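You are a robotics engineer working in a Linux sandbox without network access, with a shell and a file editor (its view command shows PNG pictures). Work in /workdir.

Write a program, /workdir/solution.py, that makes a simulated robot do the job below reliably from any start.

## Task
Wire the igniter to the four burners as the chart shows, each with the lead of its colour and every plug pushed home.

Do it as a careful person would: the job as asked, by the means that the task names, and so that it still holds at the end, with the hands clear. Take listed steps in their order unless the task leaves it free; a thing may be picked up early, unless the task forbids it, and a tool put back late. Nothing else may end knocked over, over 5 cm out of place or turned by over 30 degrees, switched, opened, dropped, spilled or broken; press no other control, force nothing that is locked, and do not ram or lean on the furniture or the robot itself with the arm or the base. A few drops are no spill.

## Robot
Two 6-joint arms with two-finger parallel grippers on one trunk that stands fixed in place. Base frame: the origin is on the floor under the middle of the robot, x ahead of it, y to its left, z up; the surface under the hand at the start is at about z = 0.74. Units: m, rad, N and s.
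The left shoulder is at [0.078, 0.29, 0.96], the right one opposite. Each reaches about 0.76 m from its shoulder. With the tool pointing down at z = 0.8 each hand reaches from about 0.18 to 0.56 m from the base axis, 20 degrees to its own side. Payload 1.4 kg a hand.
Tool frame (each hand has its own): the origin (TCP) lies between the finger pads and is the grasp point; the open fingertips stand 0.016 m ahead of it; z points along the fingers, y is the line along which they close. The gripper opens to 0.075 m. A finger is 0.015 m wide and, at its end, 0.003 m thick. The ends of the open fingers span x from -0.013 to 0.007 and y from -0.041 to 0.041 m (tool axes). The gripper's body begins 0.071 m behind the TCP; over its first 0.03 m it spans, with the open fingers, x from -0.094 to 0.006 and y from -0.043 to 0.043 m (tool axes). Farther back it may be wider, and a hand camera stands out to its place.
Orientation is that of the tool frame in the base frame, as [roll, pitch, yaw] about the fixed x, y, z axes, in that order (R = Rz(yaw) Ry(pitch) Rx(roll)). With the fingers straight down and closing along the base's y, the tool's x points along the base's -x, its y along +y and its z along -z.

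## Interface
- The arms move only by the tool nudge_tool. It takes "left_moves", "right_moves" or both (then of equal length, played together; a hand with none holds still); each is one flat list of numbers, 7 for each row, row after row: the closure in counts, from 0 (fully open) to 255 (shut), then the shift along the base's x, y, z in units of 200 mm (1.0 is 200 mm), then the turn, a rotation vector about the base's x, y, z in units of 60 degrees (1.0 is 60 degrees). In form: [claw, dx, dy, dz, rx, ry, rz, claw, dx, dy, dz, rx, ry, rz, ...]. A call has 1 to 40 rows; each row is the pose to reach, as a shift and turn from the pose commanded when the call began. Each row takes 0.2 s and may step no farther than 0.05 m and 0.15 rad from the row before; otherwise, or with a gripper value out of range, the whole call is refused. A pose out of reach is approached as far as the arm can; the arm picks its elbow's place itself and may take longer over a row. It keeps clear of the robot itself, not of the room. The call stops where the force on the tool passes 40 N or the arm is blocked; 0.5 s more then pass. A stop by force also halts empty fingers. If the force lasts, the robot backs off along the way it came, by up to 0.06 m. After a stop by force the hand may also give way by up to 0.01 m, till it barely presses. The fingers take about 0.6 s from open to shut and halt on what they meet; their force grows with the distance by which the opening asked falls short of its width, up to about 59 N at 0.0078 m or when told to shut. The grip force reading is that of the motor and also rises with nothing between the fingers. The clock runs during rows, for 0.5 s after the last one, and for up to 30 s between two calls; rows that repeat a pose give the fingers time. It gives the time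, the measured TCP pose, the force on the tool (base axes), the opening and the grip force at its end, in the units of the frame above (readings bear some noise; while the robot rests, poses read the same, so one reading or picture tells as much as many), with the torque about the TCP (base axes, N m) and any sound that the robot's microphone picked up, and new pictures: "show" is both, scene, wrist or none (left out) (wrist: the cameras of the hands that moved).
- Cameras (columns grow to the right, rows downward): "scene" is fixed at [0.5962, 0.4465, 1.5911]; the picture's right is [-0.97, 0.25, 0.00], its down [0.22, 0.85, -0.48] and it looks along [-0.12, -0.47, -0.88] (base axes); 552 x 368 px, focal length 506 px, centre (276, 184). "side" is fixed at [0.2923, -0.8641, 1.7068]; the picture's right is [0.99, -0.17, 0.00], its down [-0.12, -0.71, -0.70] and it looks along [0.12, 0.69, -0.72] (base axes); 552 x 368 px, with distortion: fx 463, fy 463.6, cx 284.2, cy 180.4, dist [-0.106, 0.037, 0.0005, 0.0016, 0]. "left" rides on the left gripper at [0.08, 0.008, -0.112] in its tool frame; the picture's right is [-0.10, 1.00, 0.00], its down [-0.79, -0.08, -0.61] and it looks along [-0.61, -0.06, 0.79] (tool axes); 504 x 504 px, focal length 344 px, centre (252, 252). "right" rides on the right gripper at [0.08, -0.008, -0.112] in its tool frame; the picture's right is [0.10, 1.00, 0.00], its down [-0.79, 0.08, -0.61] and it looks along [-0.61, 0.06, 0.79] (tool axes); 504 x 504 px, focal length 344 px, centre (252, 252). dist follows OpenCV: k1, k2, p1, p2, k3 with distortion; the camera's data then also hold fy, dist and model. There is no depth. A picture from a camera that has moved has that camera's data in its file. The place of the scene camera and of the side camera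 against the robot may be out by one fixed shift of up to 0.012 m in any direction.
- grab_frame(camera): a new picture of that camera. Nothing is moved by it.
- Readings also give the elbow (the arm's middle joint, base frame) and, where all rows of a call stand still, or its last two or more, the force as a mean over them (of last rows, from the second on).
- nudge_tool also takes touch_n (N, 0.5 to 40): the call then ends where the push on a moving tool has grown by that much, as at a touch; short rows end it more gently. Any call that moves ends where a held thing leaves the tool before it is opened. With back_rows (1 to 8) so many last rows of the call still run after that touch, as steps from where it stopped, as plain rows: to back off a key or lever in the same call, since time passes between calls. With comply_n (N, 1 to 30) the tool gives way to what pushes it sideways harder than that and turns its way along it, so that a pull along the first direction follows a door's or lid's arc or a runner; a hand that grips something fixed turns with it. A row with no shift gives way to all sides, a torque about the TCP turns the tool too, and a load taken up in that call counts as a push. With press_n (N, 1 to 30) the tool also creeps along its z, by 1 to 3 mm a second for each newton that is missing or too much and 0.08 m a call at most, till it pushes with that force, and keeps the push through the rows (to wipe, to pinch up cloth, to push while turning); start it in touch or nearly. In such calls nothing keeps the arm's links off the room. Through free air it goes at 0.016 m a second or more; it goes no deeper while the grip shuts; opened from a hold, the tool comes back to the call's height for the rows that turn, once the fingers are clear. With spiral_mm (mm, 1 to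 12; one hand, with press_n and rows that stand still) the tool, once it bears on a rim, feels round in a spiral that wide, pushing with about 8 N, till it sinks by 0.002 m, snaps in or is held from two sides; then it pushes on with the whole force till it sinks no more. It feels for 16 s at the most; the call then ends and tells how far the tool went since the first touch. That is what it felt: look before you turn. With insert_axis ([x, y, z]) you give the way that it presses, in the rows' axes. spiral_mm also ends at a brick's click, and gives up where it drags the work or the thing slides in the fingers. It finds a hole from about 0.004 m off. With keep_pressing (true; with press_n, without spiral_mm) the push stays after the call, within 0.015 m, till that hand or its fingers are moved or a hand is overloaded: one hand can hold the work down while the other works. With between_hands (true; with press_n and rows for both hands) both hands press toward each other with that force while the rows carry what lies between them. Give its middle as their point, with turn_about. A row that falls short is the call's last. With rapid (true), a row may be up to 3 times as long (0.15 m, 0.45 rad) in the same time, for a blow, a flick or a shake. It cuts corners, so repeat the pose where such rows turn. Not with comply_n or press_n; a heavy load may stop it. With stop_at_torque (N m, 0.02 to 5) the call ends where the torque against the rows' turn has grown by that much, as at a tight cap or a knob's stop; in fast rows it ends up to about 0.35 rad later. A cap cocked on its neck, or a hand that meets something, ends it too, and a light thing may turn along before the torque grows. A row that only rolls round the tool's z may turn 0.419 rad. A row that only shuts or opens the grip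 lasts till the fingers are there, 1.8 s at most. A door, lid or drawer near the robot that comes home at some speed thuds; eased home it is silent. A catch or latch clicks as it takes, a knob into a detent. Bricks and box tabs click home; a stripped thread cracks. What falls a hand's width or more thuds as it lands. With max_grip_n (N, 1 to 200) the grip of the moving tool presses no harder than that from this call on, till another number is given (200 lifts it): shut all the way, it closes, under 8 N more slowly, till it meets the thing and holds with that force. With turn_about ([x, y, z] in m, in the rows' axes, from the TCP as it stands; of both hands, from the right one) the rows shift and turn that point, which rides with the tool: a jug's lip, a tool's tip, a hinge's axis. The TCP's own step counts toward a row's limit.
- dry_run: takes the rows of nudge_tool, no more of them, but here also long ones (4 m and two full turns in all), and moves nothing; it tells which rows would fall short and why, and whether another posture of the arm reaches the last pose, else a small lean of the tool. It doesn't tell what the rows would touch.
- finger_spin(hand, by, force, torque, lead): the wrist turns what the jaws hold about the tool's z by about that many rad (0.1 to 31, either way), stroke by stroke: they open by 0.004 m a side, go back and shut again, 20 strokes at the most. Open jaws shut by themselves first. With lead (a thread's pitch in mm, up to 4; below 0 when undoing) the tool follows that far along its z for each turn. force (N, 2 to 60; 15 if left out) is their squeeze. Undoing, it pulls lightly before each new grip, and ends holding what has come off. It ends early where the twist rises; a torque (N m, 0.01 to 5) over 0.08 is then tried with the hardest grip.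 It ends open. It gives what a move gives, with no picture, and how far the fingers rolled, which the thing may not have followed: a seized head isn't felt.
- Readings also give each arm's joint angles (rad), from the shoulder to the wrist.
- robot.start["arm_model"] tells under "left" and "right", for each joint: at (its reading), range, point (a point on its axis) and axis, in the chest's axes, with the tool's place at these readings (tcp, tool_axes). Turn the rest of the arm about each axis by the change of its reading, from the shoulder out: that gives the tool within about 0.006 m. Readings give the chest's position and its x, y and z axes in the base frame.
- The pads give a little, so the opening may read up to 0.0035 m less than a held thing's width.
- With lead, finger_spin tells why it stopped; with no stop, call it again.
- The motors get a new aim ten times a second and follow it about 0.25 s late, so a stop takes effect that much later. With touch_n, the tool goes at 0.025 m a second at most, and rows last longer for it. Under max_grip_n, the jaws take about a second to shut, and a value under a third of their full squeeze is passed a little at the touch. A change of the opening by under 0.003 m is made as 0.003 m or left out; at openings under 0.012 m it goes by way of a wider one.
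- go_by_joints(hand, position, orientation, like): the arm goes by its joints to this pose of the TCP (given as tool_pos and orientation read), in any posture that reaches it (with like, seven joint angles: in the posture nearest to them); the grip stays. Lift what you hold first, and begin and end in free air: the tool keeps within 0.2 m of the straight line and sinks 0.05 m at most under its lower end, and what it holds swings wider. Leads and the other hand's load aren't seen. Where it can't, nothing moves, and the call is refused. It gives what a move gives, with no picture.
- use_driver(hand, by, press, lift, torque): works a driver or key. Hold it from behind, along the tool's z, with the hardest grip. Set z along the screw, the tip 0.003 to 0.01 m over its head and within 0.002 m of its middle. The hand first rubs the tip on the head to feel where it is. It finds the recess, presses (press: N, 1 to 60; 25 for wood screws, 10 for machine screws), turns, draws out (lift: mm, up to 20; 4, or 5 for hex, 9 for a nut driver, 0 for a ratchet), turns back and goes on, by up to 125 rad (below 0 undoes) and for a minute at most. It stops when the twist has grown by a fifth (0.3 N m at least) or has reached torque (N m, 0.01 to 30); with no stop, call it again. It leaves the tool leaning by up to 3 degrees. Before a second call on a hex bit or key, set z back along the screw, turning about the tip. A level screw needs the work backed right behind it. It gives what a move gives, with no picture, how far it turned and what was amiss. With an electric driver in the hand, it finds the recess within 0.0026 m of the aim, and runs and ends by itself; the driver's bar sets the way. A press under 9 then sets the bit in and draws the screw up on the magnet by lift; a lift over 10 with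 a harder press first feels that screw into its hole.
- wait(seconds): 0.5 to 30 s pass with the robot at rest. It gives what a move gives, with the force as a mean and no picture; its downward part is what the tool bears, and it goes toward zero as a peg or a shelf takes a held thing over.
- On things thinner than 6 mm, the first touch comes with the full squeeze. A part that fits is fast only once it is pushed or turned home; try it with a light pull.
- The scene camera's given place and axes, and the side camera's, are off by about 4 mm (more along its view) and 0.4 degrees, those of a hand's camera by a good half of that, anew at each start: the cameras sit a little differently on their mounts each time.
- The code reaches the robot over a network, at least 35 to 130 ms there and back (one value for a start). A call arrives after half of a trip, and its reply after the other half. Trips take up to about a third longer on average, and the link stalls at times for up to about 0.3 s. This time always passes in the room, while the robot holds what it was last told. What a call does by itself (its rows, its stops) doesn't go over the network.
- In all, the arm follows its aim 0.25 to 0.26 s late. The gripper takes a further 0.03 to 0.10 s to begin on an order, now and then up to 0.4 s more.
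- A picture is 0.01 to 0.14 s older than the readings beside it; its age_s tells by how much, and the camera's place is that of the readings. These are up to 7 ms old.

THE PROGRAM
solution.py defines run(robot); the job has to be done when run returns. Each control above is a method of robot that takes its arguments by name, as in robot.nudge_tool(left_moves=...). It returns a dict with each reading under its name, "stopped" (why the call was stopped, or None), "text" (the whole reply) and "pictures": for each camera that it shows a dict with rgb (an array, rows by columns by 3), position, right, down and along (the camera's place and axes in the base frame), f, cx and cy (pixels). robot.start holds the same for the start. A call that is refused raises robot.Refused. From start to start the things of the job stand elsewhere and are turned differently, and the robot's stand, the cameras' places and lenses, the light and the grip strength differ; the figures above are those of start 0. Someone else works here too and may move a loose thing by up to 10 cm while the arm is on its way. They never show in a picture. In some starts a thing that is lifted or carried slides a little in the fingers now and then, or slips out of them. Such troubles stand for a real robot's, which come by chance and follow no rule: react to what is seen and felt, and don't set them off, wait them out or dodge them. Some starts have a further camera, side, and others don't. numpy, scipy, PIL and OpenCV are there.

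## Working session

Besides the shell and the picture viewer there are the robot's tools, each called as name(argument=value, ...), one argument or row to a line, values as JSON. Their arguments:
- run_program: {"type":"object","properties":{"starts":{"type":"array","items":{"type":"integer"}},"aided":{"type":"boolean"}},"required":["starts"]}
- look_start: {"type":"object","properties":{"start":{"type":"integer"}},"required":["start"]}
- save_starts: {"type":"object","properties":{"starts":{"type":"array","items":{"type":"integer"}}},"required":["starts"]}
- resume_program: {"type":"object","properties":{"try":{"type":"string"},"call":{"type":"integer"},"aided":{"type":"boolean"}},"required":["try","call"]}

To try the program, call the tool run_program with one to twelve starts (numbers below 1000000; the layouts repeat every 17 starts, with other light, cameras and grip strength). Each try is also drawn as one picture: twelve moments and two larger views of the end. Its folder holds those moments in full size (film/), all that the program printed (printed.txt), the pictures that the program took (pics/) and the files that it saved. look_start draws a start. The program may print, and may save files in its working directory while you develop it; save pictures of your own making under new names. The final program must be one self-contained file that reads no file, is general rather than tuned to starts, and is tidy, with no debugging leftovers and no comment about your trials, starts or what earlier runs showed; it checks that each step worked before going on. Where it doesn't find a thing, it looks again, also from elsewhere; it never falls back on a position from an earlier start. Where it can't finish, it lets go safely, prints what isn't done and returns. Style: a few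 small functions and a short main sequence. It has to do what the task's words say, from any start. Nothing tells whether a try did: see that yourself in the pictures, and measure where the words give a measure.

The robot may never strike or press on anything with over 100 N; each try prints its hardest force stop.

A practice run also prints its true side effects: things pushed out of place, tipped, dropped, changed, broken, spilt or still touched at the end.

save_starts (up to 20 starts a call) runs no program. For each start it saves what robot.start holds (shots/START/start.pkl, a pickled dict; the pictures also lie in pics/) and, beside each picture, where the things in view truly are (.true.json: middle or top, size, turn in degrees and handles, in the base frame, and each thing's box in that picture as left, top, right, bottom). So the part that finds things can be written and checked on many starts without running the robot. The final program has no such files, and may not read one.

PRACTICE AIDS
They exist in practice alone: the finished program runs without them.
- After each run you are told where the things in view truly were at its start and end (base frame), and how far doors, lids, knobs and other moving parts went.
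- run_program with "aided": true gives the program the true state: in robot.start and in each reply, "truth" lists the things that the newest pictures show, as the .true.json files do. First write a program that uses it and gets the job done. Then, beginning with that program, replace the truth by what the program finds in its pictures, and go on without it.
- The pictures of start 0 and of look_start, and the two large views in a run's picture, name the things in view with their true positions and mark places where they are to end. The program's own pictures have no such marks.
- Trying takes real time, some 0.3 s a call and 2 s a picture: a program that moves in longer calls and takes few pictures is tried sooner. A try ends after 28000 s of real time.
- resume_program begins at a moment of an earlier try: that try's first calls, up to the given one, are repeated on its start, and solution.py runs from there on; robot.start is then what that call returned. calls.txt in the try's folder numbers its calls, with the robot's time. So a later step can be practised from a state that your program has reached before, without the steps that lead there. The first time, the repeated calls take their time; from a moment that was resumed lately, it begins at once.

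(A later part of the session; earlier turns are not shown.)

run_program(
  starts=[204,205,206,207,208,209,210,211,212,213,214,215],
)

```text
start 204: the program ran to its end; ended at 741 s after 284 calls; force stops 0; side effects: none; picture: runs/036_start204/film.png
truly, at the start (base frame, m): red ignition lead middle [0.377, 0.01, 0.743]; red lead plug middle [0.379, 0.207, 0.746], turned 2.0 degrees; red lead plug middle [0.391, -0.186, 0.746], turned -178.0 degrees; yellow ignition lead middle [0.337, -0.075, 0.743]; yellow lead plug middle [0.296, 0.117, 0.746], turned 14.0 degrees; yellow lead plug middle [0.394, -0.264, 0.746], turned -166.0 degrees; blue ignition lead middle [0.322, 0.09, 0.744]; blue lead plug middle [0.333, 0.287, 0.746], turned -2.0 degrees; blue lead plug middle [0.292, -0.103, 0.747], turned 156.0 degrees; white ignition lead middle [0.431, 0.039, 0.743]; white lead plug middle [0.45, 0.235, 0.746], turned -3.0 degrees; white lead plug middle [0.428, -0.158, 0.746], turned 177.0 degrees
truly, at the end (base frame, m): red ignition lead middle [0.363, 0.086, 0.757]; red lead plug middle [0.466, 0.118, 0.776], turned -89.0 degrees; red lead plug middle [0.466, 0.06, 0.775], turned -90.0 degrees; yellow ignition lead middle [0.373, -0.071, 0.78]; yellow lead plug middle [0.467, 0.02, 0.776], turned -90.0 degrees; yellow lead plug middle [0.467, -0.185, 0.776], turned -93.0 degrees; blue ignition lead middle [0.375, 0.085, 0.753]; blue lead plug middle [0.466, 0.186, 0.775], turned -90.0 degrees; blue lead plug middle [0.467, -0.02, 0.776], turned -90.0 degrees; white ignition lead middle [0.377, -0.057, 0.77]; white lead plug middle [0.467, -0.06, 0.776], turned -90.0 degrees; white lead plug middle [0.467, -0.118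, 0.776], turned 90.0 degrees

start 205: the program ran to its end; ended at 764 s after 289 calls; force stops 0; side effects: none; picture: runs/036_start205/film.png
truly, at the start (base frame, m): red ignition lead middle [0.43, 0.0, 0.743]; red lead plug middle [0.45, 0.196, 0.746], turned -6.0 degrees; red lead plug middle [0.435, -0.196, 0.746], turned -180.0 degrees; yellow ignition lead middle [0.323, 0.025, 0.743]; yellow lead plug middle [0.329, 0.221, 0.746], turned 1.0 degrees; yellow lead plug middle [0.333, -0.172, 0.746], turned -180.0 degrees; blue ignition lead middle [0.411, 0.084, 0.743]; blue lead plug middle [0.389, -0.112, 0.746], turned 171.0 degrees; white ignition lead middle [0.475, 0.05, 0.743]; white lead plug middle [0.49, 0.246, 0.746], turned -2.0 degrees; white lead plug middle [0.475, -0.147, 0.746], turned 178.0 degrees
truly, at the end (base frame, m): red ignition lead middle [0.414, 0.076, 0.757]; red lead plug middle [0.517, 0.118, 0.776], turned -90.0 degrees; red lead plug middle [0.517, 0.06, 0.776], turned -90.0 degrees; yellow ignition lead middle [0.423, -0.082, 0.761]; yellow lead plug middle [0.517, 0.02, 0.776], turned -90.0 degrees; yellow lead plug middle [0.517, -0.186, 0.776], turned -90.0 degrees; blue ignition lead middle [0.422, 0.08, 0.762]; blue lead plug middle [0.516, 0.186, 0.776], turned -89.0 degrees; blue lead plug middle [0.517, -0.02, 0.776], turned -90.0 degrees; white ignition lead middle [0.415, -0.069, 0.758]; white lead plug middle [0.517, -0.06, 0.776], turned -90.0 degrees; white lead plug middle [0.517, -0.118, 0.776], turned -24.0 degrees

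start 206: the program ran to its end; ended at 770 s after 298 calls; force stops 0; side effects: none; picture: runs/036_start206/film.png
truly, at the start (base frame, m): red ignition lead middle [0.502, 0.01, 0.743]; red lead plug middle [0.492, 0.207, 0.746], turned 6.0 degrees; red lead plug middle [0.527, -0.186, 0.746], turned -171.0 degrees; yellow ignition lead middle [0.358, 0.187, 0.743]; yellow lead plug middle [0.368, 0.384, 0.746], turned -1.0 degrees; yellow lead plug middle [0.364, -0.01, 0.746], turned 179.0 degrees; blue ignition lead middle [0.406, 0.128, 0.743]; blue lead plug middle [0.411, 0.325, 0.746], turned 1.0 degrees; blue lead plug middle [0.416, -0.068, 0.746], turned -179.0 degrees; white ignition lead middle [0.469, 0.168, 0.743]; white lead plug middle [0.468, 0.365, 0.746], turned 3.0 degrees; white lead plug middle [0.485, -0.028, 0.746], turned -177.0 degrees
truly, at the end (base frame, m): red ignition lead middle [0.414, 0.177, 0.757]; red lead plug middle [0.516, 0.218, 0.776], turned -89.0 degrees; red lead plug middle [0.517, 0.16, 0.776], turned -90.0 degrees; yellow ignition lead middle [0.423, 0.016, 0.759]; yellow lead plug middle [0.517, 0.12, 0.776], turned -90.0 degrees; yellow lead plug middle [0.517, -0.086, 0.776], turned -91.0 degrees; blue ignition lead middle [0.423, 0.181, 0.757]; blue lead plug middle [0.516, 0.286, 0.776], turned -89.0 degrees; blue lead plug middle [0.517, 0.08, 0.776], turned -90.0 degrees; white ignition lead middle [0.415, 0.028, 0.764]; white lead plug middle [0.517, 0.04, 0.776], turned -90.0 degrees; white lead plug middle [0.517, -0.018, 0.776], turned 90.0 degrees

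start 207: the program ran to its end; ended at 707 s after 266 calls; force stops 0; side effects: none; picture: runs/036_start207/film.png
truly, at the start (base frame, m): red ignition lead middle [0.36, -0.118, 0.743]; red lead plug middle [0.372, 0.079, 0.746], turned -1.0 degrees; red lead plug middle [0.364, -0.315, 0.746], turned 179.0 degrees; yellow ignition lead middle [0.265, -0.106, 0.743]; yellow lead plug middle [0.265, 0.091, 0.746], turned 2.0 degrees; yellow lead plug middle [0.28, -0.303, 0.746], turned -178.0 degrees; blue ignition lead middle [0.442, 0.052, 0.743]; blue lead plug middle [0.451, 0.247, 0.746], turned -2.0 degrees; blue lead plug middle [0.45, -0.143, 0.746], turned 174.0 degrees; white ignition lead middle [0.43, -0.127, 0.744]; white lead plug middle [0.447, 0.068, 0.747], turned 3.0 degrees; white lead plug middle [0.431, -0.323, 0.746], turned -177.0 degrees
truly, at the end (base frame, m): red ignition lead middle [0.364, 0.023, 0.76]; red lead plug middle [0.467, 0.068, 0.776], turned -80.0 degrees; red lead plug middle [0.467, 0.01, 0.776], turned -90.0 degrees; yellow ignition lead middle [0.372, -0.132, 0.762]; yellow lead plug middle [0.467, -0.03, 0.776], turned -90.0 degrees; yellow lead plug middle [0.466, -0.236, 0.776], turned -90.0 degrees; blue ignition lead middle [0.375, 0.033, 0.757]; blue lead plug middle [0.467, 0.136, 0.776], turned 146.0 degrees; blue lead plug middle [0.467, -0.07, 0.776], turned -90.0 degrees; white ignition lead middle [0.364, -0.138, 0.757]; white lead plug middle [0.467, -0.11, 0.776], turned -90.0 degrees; white lead plug middle [0.467, -0.168, 0.776], turned -90.0 degrees

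start 208: the program ran to its end; ended at 707 s after 268 calls; force stops 0; side effects: none; picture: runs/036_start208/film.png
truly, at the start (base frame, m): red ignition lead middle [0.408, -0.114, 0.744]; red lead plug middle [0.446, 0.077, 0.746], turned -7.0 degrees; red lead plug middle [0.41, -0.308, 0.746], turned -175.0 degrees; yellow ignition lead middle [0.324, 0.021, 0.743]; yellow lead plug middle [0.362, 0.214, 0.746], turned -8.0 degrees; yellow lead plug middle [0.304, -0.175, 0.746], turned 178.0 degrees; blue ignition lead middle [0.341, -0.129, 0.743]; blue lead plug middle [0.377, 0.063, 0.746], turned -11.0 degrees; blue lead plug middle [0.341, -0.325, 0.746], turned -179.0 degrees; white ignition lead middle [0.404, -0.037, 0.743]; white lead plug middle [0.402, 0.156, 0.746], turned -1.0 degrees; white lead plug middle [0.448, -0.225, 0.746], turned -170.0 degrees
truly, at the end (base frame, m): red ignition lead middle [0.376, -0.001, 0.762]; red lead plug middle [0.467, 0.068, 0.776], turned -97.0 degrees; red lead plug middle [0.467, 0.01, 0.776], turned -90.0 degrees; yellow ignition lead middle [0.373, -0.132, 0.761]; yellow lead plug middle [0.467, -0.03, 0.776], turned -90.0 degrees; yellow lead plug middle [0.467, -0.236, 0.776], turned -90.0 degrees; blue ignition lead middle [0.373, 0.033, 0.758]; blue lead plug middle [0.467, 0.136, 0.776], turned -89.0 degrees; blue lead plug middle [0.467, -0.07, 0.776], turned -90.0 degrees; white ignition lead middle [0.37, -0.116, 0.758]; white lead plug middle [0.467, -0.11, 0.776], turned -90.0 degrees; white lead plug middle [0.467, -0.168, 0.776], turned -90.0 degrees

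start 209: the program ran to its end; ended at 706 s after 268 calls; force stops 0; side effects: none; picture: runs/036_start209/film.png
truly, at the start (base frame, m): red ignition lead middle [0.383, 0.019, 0.746]; red lead plug middle [0.329, 0.208, 0.746], turned 100.0 degrees; red lead plug middle [0.461, -0.163, 0.746], turned 129.0 degrees; yellow ignition lead middle [0.302, -0.036, 0.743]; yellow lead plug middle [0.308, 0.161, 0.746], turned 1.0 degrees; yellow lead plug middle [0.312, -0.233, 0.746], turned -179.0 degrees; blue ignition lead middle [0.341, 0.062, 0.743]; blue lead plug middle [0.416, 0.239, 0.746], turned -26.0 degrees; blue lead plug middle [0.331, -0.129, 0.746], turned -175.0 degrees; white ignition lead middle [0.438, -0.109, 0.743]; white lead plug middle [0.446, 0.087, 0.746], turned 11.0 degrees; white lead plug middle [0.418, -0.305, 0.746], turned 175.0 degrees
truly, at the end (base frame, m): red ignition lead middle [0.368, 0.017, 0.76]; red lead plug middle [0.467, 0.068, 0.776], turned -111.0 degrees; red lead plug middle [0.466, 0.009, 0.776], turned -118.0 degrees; yellow ignition lead middle [0.373, -0.133, 0.761]; yellow lead plug middle [0.467, -0.03, 0.776], turned -90.0 degrees; yellow lead plug middle [0.467, -0.236, 0.776], turned -90.0 degrees; blue ignition lead middle [0.372, 0.034, 0.762]; blue lead plug middle [0.467, 0.136, 0.776], turned -90.0 degrees; blue lead plug middle [0.467, -0.07, 0.776], turned -90.0 degrees; white ignition lead middle [0.389, -0.095, 0.757]; white lead plug middle [0.467, -0.11, 0.776], turned -90.0 degrees; white lead plug middle [0.467, -0.168, 0.776], turned -90.0 degrees

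start 210: the program ran to its end; ended at 838 s after 304 calls; force stops 0; side effects: none; picture: runs/036_start210/film.png
truly, at the start (base frame, m): red ignition lead middle [0.419, 0.068, 0.744]; red lead plug middle [0.427, 0.26, 0.746], turned -11.0 degrees; red lead plug middle [0.463, -0.12, 0.746], turned -170.0 degrees; yellow ignition lead middle [0.282, 0.02, 0.743]; yellow lead plug middle [0.311, 0.214, 0.746], turned -6.0 degrees; yellow lead plug middle [0.268, -0.177, 0.746], turned 174.0 degrees; blue ignition lead middle [0.33, -0.112, 0.743]; blue lead plug middle [0.346, 0.084, 0.746], turned -2.0 degrees; blue lead plug middle [0.329, -0.309, 0.746], turned 178.0 degrees; white ignition lead middle [0.419, 0.002, 0.743]; white lead plug middle [0.455, 0.193, 0.746], turned 2.0 degrees; white lead plug middle [0.411, -0.192, 0.746], turned -172.0 degrees
truly, at the end (base frame, m): red ignition lead middle [0.363, 0.029, 0.759]; red lead plug middle [0.467, 0.068, 0.776], turned -89.0 degrees; red lead plug middle [0.467, 0.01, 0.776], turned -90.0 degrees; yellow ignition lead middle [0.373, -0.136, 0.76]; yellow lead plug middle [0.467, -0.03, 0.776], turned -90.0 degrees; yellow lead plug middle [0.467, -0.236, 0.776], turned -90.0 degrees; blue ignition lead middle [0.372, 0.032, 0.761]; blue lead plug middle [0.467, 0.136, 0.776], turned -89.0 degrees; blue lead plug middle [0.467, -0.07, 0.776], turned -90.0 degrees; white ignition lead middle [0.402, -0.081, 0.761]; white lead plug middle [0.467, -0.109, 0.776], turned -92.0 degrees; white lead plug middle [0.466, -0.168, 0.775], turned 89.0 degrees
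Trying again: no part of its cable is free

start 211: the program ran to its end; ended at 702 s after 271 calls; force stops 0; side effects: none; picture: runs/036_start211/film.png
truly, at the start (base frame, m): red ignition lead middle [0.422, -0.153, 0.744]; red lead plug middle [0.38, 0.04, 0.747], turned 9.0 degrees; red lead plug middle [0.46, -0.344, 0.746], turned 175.0 degrees; yellow ignition lead middle [0.388, -0.209, 0.743]; yellow lead plug middle [0.444, -0.02, 0.746], turned -12.0 degrees; yellow lead plug middle [0.346, -0.402, 0.746], turned 169.0 degrees; blue ignition lead middle [0.353, -0.184, 0.743]; blue lead plug middle [0.333, 0.01, 0.746], turned 4.0 degrees; blue lead plug middle [0.407, -0.372, 0.746], turned -167.0 degrees; white ignition lead middle [0.37, -0.092, 0.744]; white lead plug middle [0.402, 0.103, 0.746], turned -6.0 degrees; white lead plug middle [0.356, -0.288, 0.748], turned 176.0 degrees
truly, at the end (base frame, m): red ignition lead middle [0.379, -0.055, 0.761]; red lead plug middle [0.467, 0.018, 0.776], turned 102.0 degrees; red lead plug middle [0.467, -0.04, 0.776], turned -90.0 degrees; yellow ignition lead middle [0.386, -0.155, 0.762]; yellow lead plug middle [0.467, -0.08, 0.776], turned -90.0 degrees; yellow lead plug middle [0.466, -0.285, 0.776], turned -93.0 degrees; blue ignition lead middle [0.39, -0.051, 0.766]; blue lead plug middle [0.467, 0.085, 0.776], turned -88.0 degrees; blue lead plug middle [0.466, -0.12, 0.776], turned -89.0 degrees; white ignition lead middle [0.384, -0.14, 0.762]; white lead plug middle [0.467, -0.16, 0.776], turned -91.0 degrees; white lead plug middle [0.467, -0.218, 0.776], turned 55.0 degrees

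start 212: the program ran to its end; ended at 708 s after 270 calls; force stops 0; side effects: none; picture: runs/036_start212/film.png
truly, at the start (base frame, m): red ignition lead middle [0.386, -0.114, 0.743]; red lead plug middle [0.383, 0.083, 0.746], turned 3.0 degrees; red lead plug middle [0.404, -0.31, 0.746], turned -177.0 degrees; yellow ignition lead middle [0.29, -0.134, 0.744]; yellow lead plug middle [0.314, 0.061, 0.747], turned -4.0 degrees; yellow lead plug middle [0.288, -0.33, 0.746], turned 179.0 degrees; blue ignition lead middle [0.302, 0.002, 0.743]; blue lead plug middle [0.286, 0.198, 0.746], turned 4.0 degrees; blue lead plug middle [0.335, -0.193, 0.746], turned -173.0 degrees; white ignition lead middle [0.435, -0.022, 0.743]; white lead plug middle [0.441, 0.174, 0.746], turned 1.0 degrees; white lead plug middle [0.445, -0.219, 0.746], turned -179.0 degrees; wiring chart middle [0.69, 0.071, 0.873], turned -89.0 degrees
truly, at the end (base frame, m): red ignition lead middle [0.386, -0.003, 0.759]; red lead plug middle [0.467, 0.01, 0.776], turned -103.0 degrees; red lead plug middle [0.467, 0.068, 0.776], turned -90.0 degrees; yellow ignition lead middle [0.374, -0.135, 0.758]; yellow lead plug middle [0.467, -0.03, 0.776], turned -91.0 degrees; yellow lead plug middle [0.467, -0.236, 0.775], turned -90.0 degrees; blue ignition lead middle [0.403, 0.006, 0.767]; blue lead plug middle [0.466, 0.135, 0.776], turned -87.0 degrees; blue lead plug middle [0.467, -0.07, 0.776], turned -90.0 degrees; white ignition lead middle [0.372, -0.109, 0.755]; white lead plug middle [0.467, -0.11, 0.776], turned -91.0 degrees; white lead plug middle [0.467, -0.168, 0.776], turned -90.0 degrees

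start 213: the program ran to its end; ended at 794 s after 301 calls; force stops 0; side effects: none; picture: runs/036_start213/film.png
truly, at the start (base frame, m): red ignition lead middle [0.427, 0.0, 0.743]; red lead plug middle [0.435, 0.197, 0.746], turned 0.0 degrees; red lead plug middle [0.435, -0.197, 0.746], turned 180.0 degrees; yellow ignition lead middle [0.32, 0.005, 0.743]; yellow lead plug middle [0.332, 0.202, 0.746], turned 0.0 degrees; yellow lead plug middle [0.313, -0.192, 0.746], turned 172.0 degrees; blue ignition lead middle [0.352, -0.058, 0.743]; blue lead plug middle [0.394, 0.135, 0.746], turned -10.0 degrees; blue lead plug middle [0.325, -0.253, 0.746], turned 170.0 degrees; white ignition lead middle [0.46, -0.101, 0.743]; white lead plug middle [0.458, 0.096, 0.746], turned 3.0 degrees; white lead plug middle [0.478, -0.297, 0.746], turned -177.0 degrees
truly, at the end (base frame, m): red ignition lead middle [0.413, 0.09, 0.756]; red lead plug middle [0.516, 0.118, 0.775], turned -90.0 degrees; red lead plug middle [0.516, 0.06, 0.775], turned -90.0 degrees; yellow ignition lead middle [0.423, -0.082, 0.761]; yellow lead plug middle [0.517, 0.02, 0.776], turned -90.0 degrees; yellow lead plug middle [0.517, -0.186, 0.776], turned -90.0 degrees; blue ignition lead middle [0.423, 0.083, 0.758]; blue lead plug middle [0.517, 0.186, 0.776], turned -90.0 degrees; blue lead plug middle [0.517, -0.02, 0.776], turned -91.0 degrees; white ignition lead middle [0.414, -0.09, 0.757]; white lead plug middle [0.517, -0.06, 0.776], turned -90.0 degrees; white lead plug middle [0.516, -0.118, 0.775], turned -90.0 degrees

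start 214: the program ran to its end; ended at 780 s after 287 calls; force stops 0; side effects: none; picture: runs/036_start214/film.png
truly, at the start (base frame, m): red ignition lead middle [0.478, 0.07, 0.743]; red lead plug middle [0.491, 0.267, 0.746], turned -1.0 degrees; red lead plug middle [0.482, -0.126, 0.746], turned 179.0 degrees; yellow ignition lead middle [0.356, 0.115, 0.743]; yellow lead plug middle [0.394, 0.308, 0.746], turned -9.0 degrees; yellow lead plug middle [0.331, -0.081, 0.746], turned 171.0 degrees; blue ignition lead middle [0.376, -0.04, 0.743]; blue lead plug middle [0.341, 0.154, 0.747], turned 14.0 degrees; blue lead plug middle [0.425, -0.23, 0.746], turned -168.0 degrees; white ignition lead middle [0.446, 0.029, 0.743]; white lead plug middle [0.456, 0.225, 0.746], turned -1.0 degrees; white lead plug middle [0.451, -0.168, 0.746], turned 179.0 degrees
truly, at the end (base frame, m): red ignition lead middle [0.414, 0.077, 0.757]; red lead plug middle [0.517, 0.118, 0.776], turned -90.0 degrees; red lead plug middle [0.517, 0.06, 0.776], turned -90.0 degrees; yellow ignition lead middle [0.423, -0.083, 0.76]; yellow lead plug middle [0.517, 0.02, 0.776], turned -90.0 degrees; yellow lead plug middle [0.517, -0.186, 0.776], turned -90.0 degrees; blue ignition lead middle [0.423, 0.08, 0.761]; blue lead plug middle [0.517, 0.186, 0.776], turned -90.0 degrees; blue lead plug middle [0.517, -0.02, 0.776], turned -90.0 degrees; white ignition lead middle [0.42, -0.063, 0.754]; white lead plug middle [0.517, -0.06, 0.775], turned -90.0 degrees; white lead plug middle [0.517, -0.118, 0.776], turned -90.0 degrees

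start 215: the program ran to its end; ended at 747 s after 278 calls; force stops 0; side effects: none; picture: runs/036_start215/film.png
truly, at the start (base frame, m): red ignition lead middle [0.377, 0.1, 0.743]; red lead plug middle [0.385, 0.297, 0.746], turned 0.0 degrees; red lead plug middle [0.385, -0.097, 0.746], turned 180.0 degrees; yellow ignition lead middle [0.281, 0.032, 0.743]; yellow lead plug middle [0.305, 0.227, 0.746], turned -5.0 degrees; yellow lead plug middle [0.272, -0.165, 0.746], turned 175.0 degrees; blue ignition lead middle [0.442, -0.014, 0.743]; blue lead plug middle [0.449, 0.181, 0.746], turned 2.0 degrees; blue lead plug middle [0.465, -0.208, 0.746], turned -173.0 degrees; white ignition lead middle [0.41, 0.114, 0.743]; white lead plug middle [0.437, 0.308, 0.746], turned -10.0 degrees; white lead plug middle [0.416, -0.082, 0.746], turned 180.0 degrees
truly, at the end (base frame, m): red ignition lead middle [0.37, 0.162, 0.759]; red lead plug middle [0.467, 0.218, 0.776], turned -90.0 degrees; red lead plug middle [0.467, 0.16, 0.776], turned -90.0 degrees; yellow ignition lead middle [0.377, 0.037, 0.763]; yellow lead plug middle [0.467, 0.12, 0.776], turned -90.0 degrees; yellow lead plug middle [0.467, -0.086, 0.776], turned -90.0 degrees; blue ignition lead middle [0.378, 0.174, 0.756]; blue lead plug middle [0.467, 0.286, 0.775], turned -158.0 degrees; blue lead plug middle [0.467, 0.08, 0.776], turned -90.0 degrees; white ignition lead middle [0.373, 0.031, 0.764]; white lead plug middle [0.467, 0.04, 0.776], turned -91.0 degrees; white lead plug middle [0.466, -0.018, 0.775], turned -21.0 degrees
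```

View /workdir/runs/036_start210/film.png

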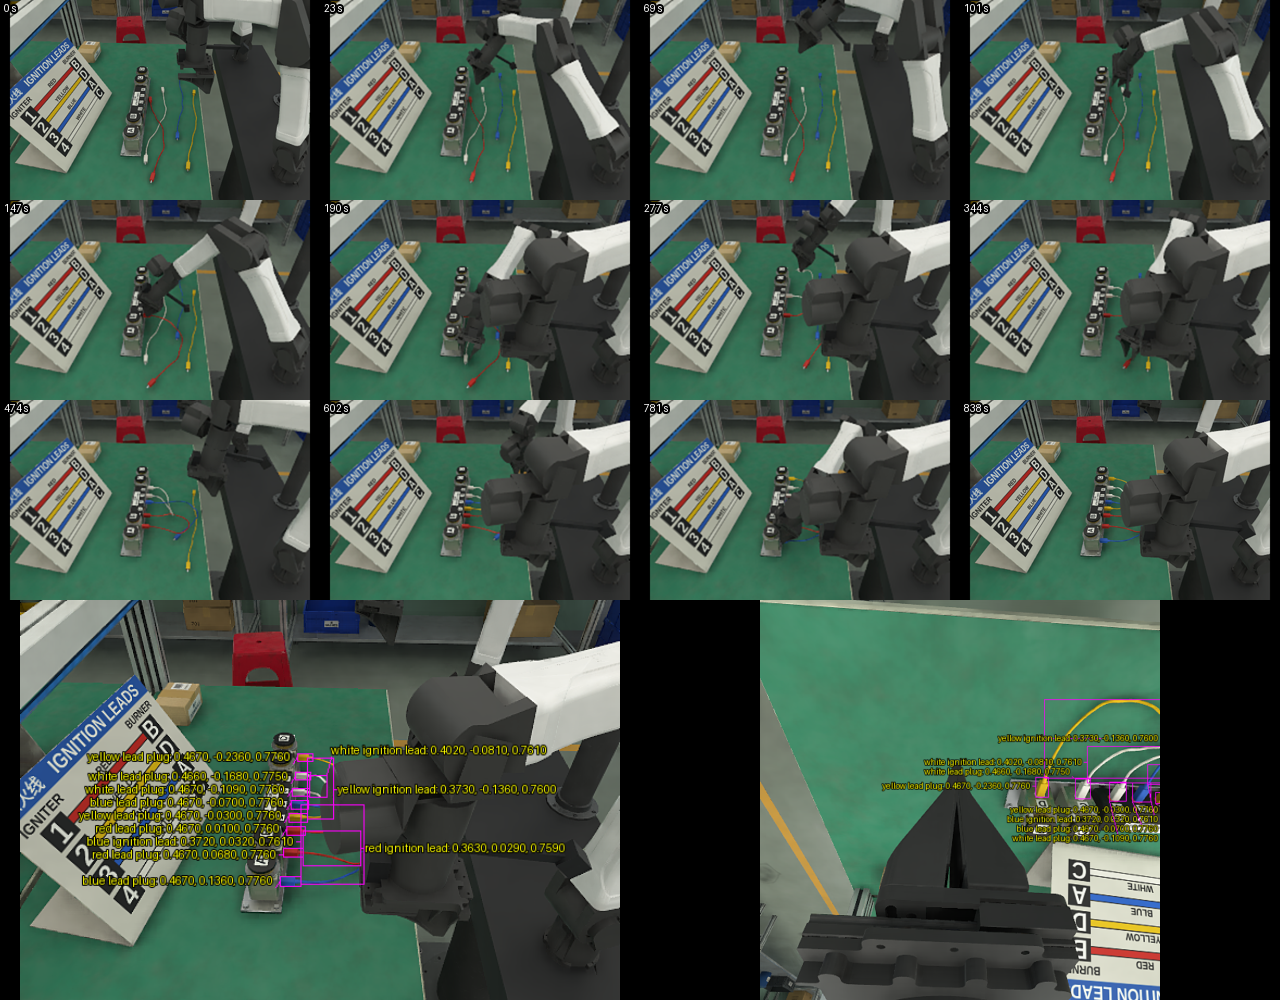

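View /workdir/runs/036_start212/film.png

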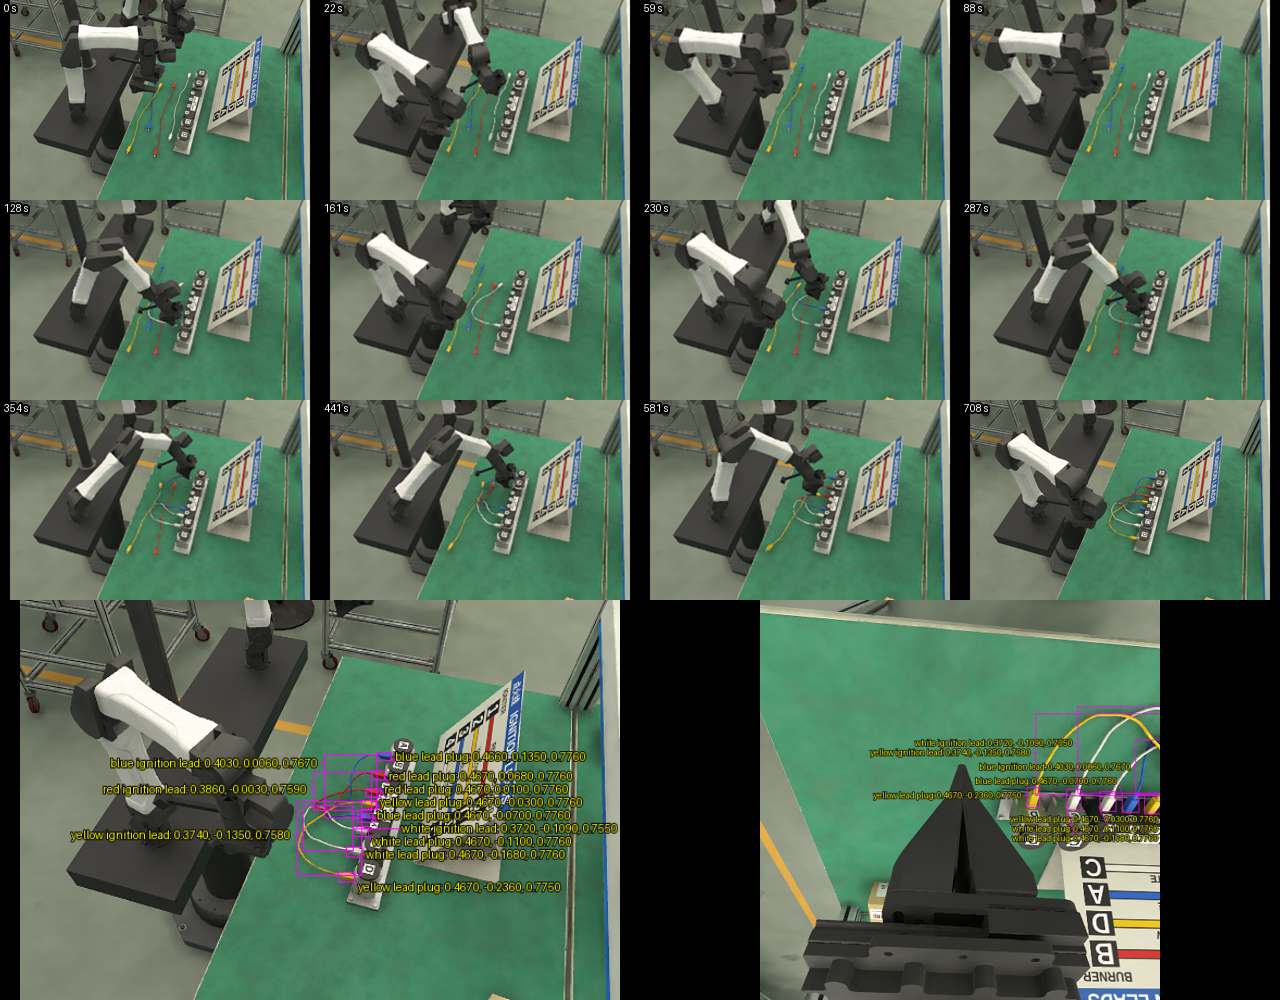

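```bash
cd /workdir && for d in runs/036_*; do echo $d $(cat $d/printed.txt 2>/dev/null); done; ls runs/036_start210 runs/036_start210/film | head -40; ls runs/036_start210/pics | tail -8
```

```text
runs/036_start204
runs/036_start205
runs/036_start206
runs/036_start207
runs/036_start208
runs/036_start209
runs/036_start210 Trying again: no part of its cable is free
runs/036_start211
runs/036_start212
runs/036_start213
runs/036_start214
runs/036_start215
runs/036_start210:
calls.txt
film
film.png
pics
printed.txt
solution.py

runs/036_start210/film:
00_0s.png
01_23s.png
02_69s.png
03_101s.png
04_147s.png
05_190s.png
06_277s.png
07_344s.png
08_474s.png
09_602s.png
10_781s.png
11_838s.png
326_right.json
326_right.png
339_left.json
339_left.png
350_left.json
350_left.png
353_right.json
353_right.png
```

run_program(
  starts=[216,217,218,219,220,226,227,228,233,234,235,236],
)

```text
start 216: the program ran to its end; ended at 748 s after 282 calls; force stops 0; side effects: none; picture: runs/037_start216/film.png
truly, at the start (base frame, m): red ignition lead middle [0.496, -0.03, 0.743]; red lead plug middle [0.492, 0.166, 0.746], turned 4.0 degrees; red lead plug middle [0.517, -0.226, 0.746], turned -176.0 degrees; yellow ignition lead middle [0.345, 0.038, 0.743]; yellow lead plug middle [0.348, 0.235, 0.746], turned 2.0 degrees; yellow lead plug middle [0.359, -0.158, 0.746], turned -178.0 degrees; blue ignition lead middle [0.383, -0.039, 0.743]; blue lead plug middle [0.382, 0.158, 0.746], turned 3.0 degrees; blue lead plug middle [0.399, -0.235, 0.746], turned -177.0 degrees; white ignition lead middle [0.453, -0.005, 0.743]; white lead plug middle [0.454, 0.192, 0.746], turned 2.0 degrees; white lead plug middle [0.468, -0.202, 0.746], turned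 -178.0 degrees
truly, at the end (base frame, m): red ignition lead middle [0.414, 0.138, 0.756]; red lead plug middle [0.517, 0.168, 0.776], turned -90.0 degrees; red lead plug middle [0.517, 0.11, 0.776], turned -90.0 degrees; yellow ignition lead middle [0.423, -0.033, 0.762]; yellow lead plug middle [0.517, 0.07, 0.776], turned -90.0 degrees; yellow lead plug middle [0.517, -0.136, 0.776], turned -90.0 degrees; blue ignition lead middle [0.423, 0.133, 0.757]; blue lead plug middle [0.516, 0.236, 0.775], turned -90.0 degrees; blue lead plug middle [0.517, 0.03, 0.776], turned -90.0 degrees; white ignition lead middle [0.414, -0.041, 0.757]; white lead plug middle [0.516, -0.01, 0.776], turned -88.0 degrees; white lead plug middle [0.517, -0.068, 0.776], turned -90.0 degrees

start 217: the program ran to its end; ended at 727 s after 270 calls; force stops 0; side effects: none; picture: runs/037_start217/film.png
truly, at the start (base frame, m): red ignition lead middle [0.425, 0.072, 0.745]; red lead plug middle [0.37, 0.261, 0.747], turned 25.0 degrees; red lead plug middle [0.464, -0.121, 0.746], turned -177.0 degrees; yellow ignition lead middle [0.344, -0.001, 0.743]; yellow lead plug middle [0.341, 0.196, 0.746], turned 3.0 degrees; yellow lead plug middle [0.363, -0.197, 0.746], turned -177.0 degrees; blue ignition lead middle [0.41, 0.134, 0.743]; blue lead plug middle [0.445, 0.327, 0.746], turned -6.0 degrees; blue lead plug middle [0.393, -0.062, 0.746], turned 172.0 degrees; white ignition lead middle [0.456, -0.016, 0.743]; white lead plug middle [0.495, 0.178, 0.746], turned -10.0 degrees; white lead plug middle [0.42, -0.21, 0.746], turned 164.0 degrees
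truly, at the end (base frame, m): red ignition lead middle [0.423, 0.108, 0.759]; red lead plug middle [0.517, 0.168, 0.776], turned -90.0 degrees; red lead plug middle [0.517, 0.11, 0.776], turned 95.0 degrees; yellow ignition lead middle [0.422, -0.033, 0.765]; yellow lead plug middle [0.517, 0.07, 0.776], turned -90.0 degrees; yellow lead plug middle [0.517, -0.136, 0.776], turned -90.0 degrees; blue ignition lead middle [0.423, 0.129, 0.758]; blue lead plug middle [0.517, 0.236, 0.776], turned -90.0 degrees; blue lead plug middle [0.517, 0.03, 0.776], turned -90.0 degrees; white ignition lead middle [0.428, -0.006, 0.762]; white lead plug middle [0.517, -0.01, 0.776], turned -91.0 degrees; white lead plug middle [0.516, -0.068, 0.777], turned -160.0 degrees

start 218: the program ran to its end; ended at 710 s after 268 calls; force stops 0; side effects: none; picture: runs/037_start218/film.png
truly, at the start (base frame, m): red ignition lead middle [0.351, -0.018, 0.743]; red lead plug middle [0.346, 0.177, 0.746], turned 3.0 degrees; red lead plug middle [0.379, -0.211, 0.746], turned -179.0 degrees; yellow ignition lead middle [0.287, -0.105, 0.743]; yellow lead plug middle [0.318, 0.09, 0.746], turned -7.0 degrees; yellow lead plug middle [0.272, -0.301, 0.746], turned 173.0 degrees; blue ignition lead middle [0.382, 0.043, 0.744]; blue lead plug middle [0.437, 0.232, 0.746], turned -11.0 degrees; blue lead plug middle [0.294, -0.131, 0.747], turned 137.0 degrees; white ignition lead middle [0.426, -0.14, 0.743]; white lead plug middle [0.418, 0.057, 0.746], turned 5.0 degrees; white lead plug middle [0.449, -0.335, 0.746], turned -175.0 degrees
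truly, at the end (base frame, m): red ignition lead middle [0.373, -0.044, 0.759]; red lead plug middle [0.466, 0.018, 0.775], turned -90.0 degrees; red lead plug middle [0.467, -0.04, 0.776], turned -90.0 degrees; yellow ignition lead middle [0.373, -0.182, 0.76]; yellow lead plug middle [0.467, -0.08, 0.776], turned -91.0 degrees; yellow lead plug middle [0.467, -0.286, 0.776], turned -90.0 degrees; blue ignition lead middle [0.374, -0.016, 0.756]; blue lead plug middle [0.467, 0.086, 0.776], turned -90.0 degrees; blue lead plug middle [0.467, -0.12, 0.776], turned -91.0 degrees; white ignition lead middle [0.37, -0.163, 0.756]; white lead plug middle [0.467, -0.16, 0.776], turned -90.0 degrees; white lead plug middle [0.467, -0.218, 0.776], turned -90.0 degrees

start 219: the program ran to its end; ended at 724 s after 284 calls; force stops 0; side effects: none; picture: runs/037_start219/film.png
truly, at the start (base frame, m): red ignition lead middle [0.492, -0.216, 0.744]; red lead plug middle [0.504, -0.021, 0.746], turned -3.0 degrees; red lead plug middle [0.519, -0.41, 0.746], turned -169.0 degrees; yellow ignition lead middle [0.335, -0.07, 0.743]; yellow lead plug middle [0.363, 0.125, 0.746], turned -3.0 degrees; yellow lead plug middle [0.322, -0.265, 0.746], turned 174.0 degrees; blue ignition lead middle [0.372, -0.162, 0.743]; blue lead plug middle [0.331, 0.031, 0.747], turned 19.0 degrees; blue lead plug middle [0.418, -0.354, 0.746], turned -167.0 degrees; white ignition lead middle [0.491, -0.061, 0.743]; white lead plug middle [0.496, 0.136, 0.746], turned 0.0 degrees; white lead plug middle [0.508, -0.257, 0.746], turned -177.0 degrees
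truly, at the end (base frame, m): red ignition lead middle [0.425, -0.05, 0.762]; red lead plug middle [0.517, 0.018, 0.776], turned -96.0 degrees; red lead plug middle [0.517, -0.04, 0.776], turned -90.0 degrees; yellow ignition lead middle [0.423, -0.182, 0.762]; yellow lead plug middle [0.517, -0.08, 0.776], turned -90.0 degrees; yellow lead plug middle [0.517, -0.286, 0.776], turned -90.0 degrees; blue ignition lead middle [0.423, -0.021, 0.759]; blue lead plug middle [0.517, 0.085, 0.776], turned -88.0 degrees; blue lead plug middle [0.517, -0.12, 0.776], turned -90.0 degrees; white ignition lead middle [0.419, -0.166, 0.758]; white lead plug middle [0.517, -0.16, 0.776], turned -90.0 degrees; white lead plug middle [0.517, -0.218, 0.776], turned -90.0 degrees

start 220: the program ran to its end; ended at 1355 s after 535 calls; force stops 1, the hardest at 40 N; side effects: none; picture: runs/037_start220/film.png
truly, at the start (base frame, m): red ignition lead middle [0.418, 0.004, 0.744]; red lead plug middle [0.411, 0.201, 0.747], turned 6.0 degrees; red lead plug middle [0.434, -0.192, 0.746], turned -179.0 degrees; yellow ignition lead middle [0.438, 0.112, 0.744]; yellow lead plug middle [0.419, 0.306, 0.746], turned 10.0 degrees; yellow lead plug middle [0.494, -0.074, 0.746], turned -160.0 degrees; blue ignition lead middle [0.386, 0.038, 0.743]; blue lead plug middle [0.395, 0.235, 0.746], turned 0.0 degrees; blue lead plug middle [0.393, -0.159, 0.746], turned 180.0 degrees; white ignition lead middle [0.453, -0.072, 0.743]; white lead plug middle [0.488, 0.115, 0.746], turned -19.0 degrees; white lead plug middle [0.479, -0.263, 0.746], turned -174.0 degrees
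truly, at the end (base frame, m): red ignition lead middle [0.424, 0.054, 0.758]; red lead plug middle [0.517, 0.118, 0.776], turned -90.0 degrees; red lead plug middle [0.517, 0.06, 0.776], turned -89.0 degrees; yellow ignition lead middle [0.426, -0.072, 0.761]; yellow lead plug middle [0.517, -0.186, 0.776], turned 90.0 degrees; yellow lead plug middle [0.517, 0.02, 0.776], turned 69.0 degrees; blue ignition lead middle [0.425, 0.071, 0.774]; blue lead plug middle [0.517, 0.186, 0.776], turned 91.0 degrees; blue lead plug middle [0.517, -0.02, 0.776], turned 90.0 degrees; white ignition lead middle [0.436, -0.049, 0.758]; white lead plug middle [0.516, -0.059, 0.776], turned -91.0 degrees; white lead plug middle [0.517, -0.118, 0.776], turned -90.0 degrees
Trying again: stopped in row 3 (right hand): the held thing left the tool; the commanded pose is now the measured one
Trying again: the fingers did not close on the cable alone
Trying again: the fingers did not close on the cable alone
Trying again: the fingers did not close on the cable alone
Trying again: a pose is out of reach
Trying again: the fingers did not close on the cable alone
Trying again: the fingers did not close on the cable alone
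Trying again: the fingers did not close on the cable alone
Trying again: the fingers did not close on the cable alone

start 226: the program ran to its end; ended at 692 s after 265 calls; force stops 0; side effects: none; picture: runs/037_start226/film.png
truly, at the start (base frame, m): red ignition lead middle [0.383, 0.019, 0.746]; red lead plug middle [0.329, 0.208, 0.746], turned 100.0 degrees; red lead plug middle [0.461, -0.163, 0.746], turned 129.0 degrees; yellow ignition lead middle [0.302, -0.036, 0.743]; yellow lead plug middle [0.308, 0.161, 0.746], turned 1.0 degrees; yellow lead plug middle [0.312, -0.233, 0.746], turned -179.0 degrees; blue ignition lead middle [0.341, 0.062, 0.743]; blue lead plug middle [0.416, 0.239, 0.746], turned -26.0 degrees; blue lead plug middle [0.331, -0.129, 0.746], turned -175.0 degrees; white ignition lead middle [0.438, -0.109, 0.743]; white lead plug middle [0.446, 0.087, 0.746], turned 11.0 degrees; white lead plug middle [0.418, -0.305, 0.746], turned 175.0 degrees
truly, at the end (base frame, m): red ignition lead middle [0.369, 0.017, 0.759]; red lead plug middle [0.467, 0.068, 0.776], turned -145.0 degrees; red lead plug middle [0.466, 0.009, 0.776], turned -128.0 degrees; yellow ignition lead middle [0.373, -0.133, 0.761]; yellow lead plug middle [0.467, -0.03, 0.776], turned -90.0 degrees; yellow lead plug middle [0.467, -0.236, 0.776], turned -90.0 degrees; blue ignition lead middle [0.372, 0.034, 0.762]; blue lead plug middle [0.467, 0.136, 0.776], turned -90.0 degrees; blue lead plug middle [0.467, -0.07, 0.776], turned -90.0 degrees; white ignition lead middle [0.383, -0.098, 0.757]; white lead plug middle [0.467, -0.11, 0.776], turned -90.0 degrees; white lead plug middle [0.467, -0.168, 0.776], turned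 -90.0 degrees

start 227: the program ran to its end; ended at 729 s after 280 calls; force stops 1, the hardest at 40 N; side effects: none; picture: runs/037_start227/film.png
truly, at the start (base frame, m): red ignition lead middle [0.419, 0.068, 0.744]; red lead plug middle [0.427, 0.26, 0.746], turned -11.0 degrees; red lead plug middle [0.463, -0.12, 0.746], turned -170.0 degrees; yellow ignition lead middle [0.282, 0.02, 0.743]; yellow lead plug middle [0.311, 0.214, 0.746], turned -6.0 degrees; yellow lead plug middle [0.268, -0.177, 0.746], turned 174.0 degrees; blue ignition lead middle [0.33, -0.112, 0.743]; blue lead plug middle [0.346, 0.084, 0.746], turned -2.0 degrees; blue lead plug middle [0.329, -0.309, 0.746], turned 178.0 degrees; white ignition lead middle [0.419, 0.002, 0.743]; white lead plug middle [0.455, 0.193, 0.746], turned 2.0 degrees; white lead plug middle [0.411, -0.192, 0.746], turned -172.0 degrees
truly, at the end (base frame, m): red ignition lead middle [0.366, 0.031, 0.757]; red lead plug middle [0.466, 0.068, 0.776], turned -91.0 degrees; red lead plug middle [0.467, 0.01, 0.776], turned -89.0 degrees; yellow ignition lead middle [0.373, -0.132, 0.761]; yellow lead plug middle [0.467, -0.03, 0.776], turned -89.0 degrees; yellow lead plug middle [0.467, -0.236, 0.775], turned -90.0 degrees; blue ignition lead middle [0.373, 0.027, 0.762]; blue lead plug middle [0.467, 0.136, 0.776], turned -90.0 degrees; blue lead plug middle [0.466, -0.07, 0.775], turned -90.0 degrees; white ignition lead middle [0.388, -0.087, 0.761]; white lead plug middle [0.467, -0.11, 0.776], turned -90.0 degrees; white lead plug middle [0.467, -0.168, 0.776], turned 70.0 degrees
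Trying again: stopped in row 4 (right hand): the force on the tool passed its limit at 40 N (the readings are from after the stop); the commanded pose is now the measured one

start 228: the program ran to its end; ended at 687 s after 263 calls; force stops 0; side effects: none; picture: runs/037_start228/film.png
truly, at the start (base frame, m): red ignition lead middle [0.422, -0.153, 0.744]; red lead plug middle [0.38, 0.04, 0.747], turned 9.0 degrees; red lead plug middle [0.46, -0.344, 0.746], turned 175.0 degrees; yellow ignition lead middle [0.388, -0.209, 0.743]; yellow lead plug middle [0.444, -0.02, 0.746], turned -12.0 degrees; yellow lead plug middle [0.346, -0.402, 0.746], turned 169.0 degrees; blue ignition lead middle [0.353, -0.184, 0.743]; blue lead plug middle [0.333, 0.01, 0.746], turned 4.0 degrees; blue lead plug middle [0.407, -0.372, 0.746], turned -167.0 degrees; white ignition lead middle [0.37, -0.092, 0.744]; white lead plug middle [0.402, 0.103, 0.746], turned -6.0 degrees; white lead plug middle [0.356, -0.288, 0.748], turned 176.0 degrees
truly, at the end (base frame, m): red ignition lead middle [0.379, -0.054, 0.759]; red lead plug middle [0.467, 0.018, 0.776], turned -89.0 degrees; red lead plug middle [0.467, -0.04, 0.776], turned -90.0 degrees; yellow ignition lead middle [0.386, -0.155, 0.762]; yellow lead plug middle [0.467, -0.08, 0.776], turned -90.0 degrees; yellow lead plug middle [0.467, -0.286, 0.776], turned -91.0 degrees; blue ignition lead middle [0.39, -0.05, 0.767]; blue lead plug middle [0.467, 0.086, 0.776], turned -101.0 degrees; blue lead plug middle [0.466, -0.12, 0.776], turned -90.0 degrees; white ignition lead middle [0.387, -0.137, 0.761]; white lead plug middle [0.467, -0.16, 0.776], turned -91.0 degrees; white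 lead plug middle [0.467, -0.218, 0.776], turned -69.0 degrees

start 233: the program ran to its end; ended at 716 s after 263 calls; force stops 0; side effects: none; picture: runs/037_start233/film.png
truly, at the start (base frame, m): red ignition lead middle [0.496, -0.031, 0.743]; red lead plug middle [0.492, 0.166, 0.746], turned 4.0 degrees; red lead plug middle [0.517, -0.226, 0.746], turned -176.0 degrees; yellow ignition lead middle [0.345, 0.038, 0.743]; yellow lead plug middle [0.348, 0.235, 0.746], turned 2.0 degrees; yellow lead plug middle [0.359, -0.158, 0.746], turned -178.0 degrees; blue ignition lead middle [0.383, -0.039, 0.743]; blue lead plug middle [0.382, 0.158, 0.746], turned 3.0 degrees; blue lead plug middle [0.399, -0.235, 0.746], turned -178.0 degrees; white ignition lead middle [0.453, -0.006, 0.743]; white lead plug middle [0.454, 0.191, 0.746], turned 2.0 degrees; white lead plug middle [0.468, -0.202, 0.746], turned -178.0 degrees
truly, at the end (base frame, m): red ignition lead middle [0.431, 0.096, 0.764]; red lead plug middle [0.517, 0.168, 0.776], turned 90.0 degrees; red lead plug middle [0.517, 0.11, 0.776], turned -90.0 degrees; yellow ignition lead middle [0.422, -0.034, 0.767]; yellow lead plug middle [0.517, 0.07, 0.776], turned -90.0 degrees; yellow lead plug middle [0.517, -0.136, 0.776], turned -90.0 degrees; blue ignition lead middle [0.421, 0.133, 0.771]; blue lead plug middle [0.516, 0.236, 0.776], turned -90.0 degrees; blue lead plug middle [0.517, 0.03, 0.776], turned -91.0 degrees; white ignition lead middle [0.417, -0.022, 0.759]; white lead plug middle [0.517, -0.01, 0.776], turned -90.0 degrees; white lead plug middle [0.517, -0.068, 0.776], turned -90.0 degrees

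start 234: the program ran to its end; ended at 770 s after 285 calls; force stops 0; side effects: none; picture: runs/037_start234/film.png
truly, at the start (base frame, m): red ignition lead middle [0.425, 0.072, 0.745]; red lead plug middle [0.37, 0.261, 0.747], turned 25.0 degrees; red lead plug middle [0.464, -0.121, 0.746], turned -177.0 degrees; yellow ignition lead middle [0.344, -0.001, 0.743]; yellow lead plug middle [0.341, 0.196, 0.746], turned 3.0 degrees; yellow lead plug middle [0.363, -0.197, 0.746], turned -177.0 degrees; blue ignition lead middle [0.41, 0.134, 0.743]; blue lead plug middle [0.445, 0.327, 0.746], turned -6.0 degrees; blue lead plug middle [0.393, -0.062, 0.746], turned 172.0 degrees; white ignition lead middle [0.456, -0.016, 0.743]; white lead plug middle [0.495, 0.178, 0.746], turned -10.0 degrees; white lead plug middle [0.42, -0.21, 0.746], turned 164.0 degrees
truly, at the end (base frame, m): red ignition lead middle [0.417, 0.12, 0.761]; red lead plug middle [0.517, 0.168, 0.776], turned 95.0 degrees; red lead plug middle [0.517, 0.11, 0.776], turned -89.0 degrees; yellow ignition lead middle [0.424, -0.027, 0.759]; yellow lead plug middle [0.517, 0.07, 0.776], turned -90.0 degrees; yellow lead plug middle [0.517, -0.136, 0.776], turned -90.0 degrees; blue ignition lead middle [0.423, 0.132, 0.758]; blue lead plug middle [0.517, 0.236, 0.776], turned -89.0 degrees; blue lead plug middle [0.517, 0.03, 0.776], turned -90.0 degrees; white ignition lead middle [0.447, -0.01, 0.767]; white lead plug middle [0.517, -0.009, 0.776], turned -91.0 degrees; white lead plug middle [0.517, -0.068, 0.776], turned 90.0 degrees

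start 235: the program ran to its end; ended at 691 s after 264 calls; force stops 0; side effects: none; picture: runs/037_start235/film.png
truly, at the start (base frame, m): red ignition lead middle [0.351, -0.018, 0.743]; red lead plug middle [0.346, 0.177, 0.746], turned 3.0 degrees; red lead plug middle [0.379, -0.212, 0.746], turned -179.0 degrees; yellow ignition lead middle [0.287, -0.105, 0.743]; yellow lead plug middle [0.318, 0.09, 0.746], turned -7.0 degrees; yellow lead plug middle [0.272, -0.301, 0.746], turned 173.0 degrees; blue ignition lead middle [0.382, 0.042, 0.744]; blue lead plug middle [0.437, 0.232, 0.746], turned -11.0 degrees; blue lead plug middle [0.294, -0.131, 0.747], turned 137.0 degrees; white ignition lead middle [0.426, -0.14, 0.743]; white lead plug middle [0.418, 0.057, 0.746], turned 5.0 degrees; white lead plug middle [0.449, -0.335, 0.746], turned -176.0 degrees
truly, at the end (base frame, m): red ignition lead middle [0.371, -0.04, 0.759]; red lead plug middle [0.467, 0.018, 0.776], turned -90.0 degrees; red lead plug middle [0.467, -0.04, 0.776], turned -90.0 degrees; yellow ignition lead middle [0.373, -0.183, 0.76]; yellow lead plug middle [0.467, -0.08, 0.776], turned -89.0 degrees; yellow lead plug middle [0.467, -0.286, 0.776], turned -90.0 degrees; blue ignition lead middle [0.374, -0.015, 0.757]; blue lead plug middle [0.467, 0.086, 0.776], turned -90.0 degrees; blue lead plug middle [0.467, -0.12, 0.776], turned -91.0 degrees; white ignition lead middle [0.373, -0.158, 0.758]; white lead plug middle [0.467, -0.16, 0.776], turned -90.0 degrees; white lead plug middle [0.466, -0.218, 0.776], turned -90.0 degrees

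start 236: the program ran to its end; ended at 955 s after 367 calls; force stops 0; side effects: none; picture: runs/037_start236/film.png
truly, at the start (base frame, m): red ignition lead middle [0.492, -0.216, 0.744]; red lead plug middle [0.504, -0.021, 0.746], turned -3.0 degrees; red lead plug middle [0.519, -0.41, 0.746], turned -169.0 degrees; yellow ignition lead middle [0.335, -0.069, 0.743]; yellow lead plug middle [0.363, 0.125, 0.746], turned -3.0 degrees; yellow lead plug middle [0.323, -0.265, 0.746], turned 174.0 degrees; blue ignition lead middle [0.372, -0.162, 0.743]; blue lead plug middle [0.331, 0.031, 0.747], turned 19.0 degrees; blue lead plug middle [0.418, -0.354, 0.746], turned -167.0 degrees; white ignition lead middle [0.491, -0.061, 0.743]; white lead plug middle [0.496, 0.136, 0.746], turned 0.0 degrees; white lead plug middle [0.508, -0.257, 0.746], turned -177.0 degrees
truly, at the end (base frame, m): red ignition lead middle [0.428, -0.053, 0.761]; red lead plug middle [0.517, 0.018, 0.776], turned -125.0 degrees; red lead plug middle [0.517, -0.04, 0.776], turned -89.0 degrees; yellow ignition lead middle [0.394, -0.092, 0.758]; yellow lead plug middle [0.384, 0.015, 0.749], turned -63.0 degrees; yellow lead plug middle [0.517, -0.08, 0.776], turned -88.0 degrees; blue ignition lead middle [0.434, -0.045, 0.763]; blue lead plug middle [0.516, 0.085, 0.776], turned -87.0 degrees; blue lead plug middle [0.516, -0.121, 0.776], turned -87.0 degrees; white ignition lead middle [0.417, -0.169, 0.757]; white lead plug middle [0.517, -0.16, 0.776], turned -90.0 degrees; white lead plug middle [0.516, -0.218, 0.776], turned -90.0 degrees
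Trying again: the fingers did not close on the cable alone
Trying again: no part of its cable is free
Trying again: the fingers did not close on the cable alone
Trying again: the fingers did not close on the cable alone
Trying again: the fingers did not close on the cable alone
Trying again: no part of its cable is free
Not done: socket 8 from the left has no yellow plug
```

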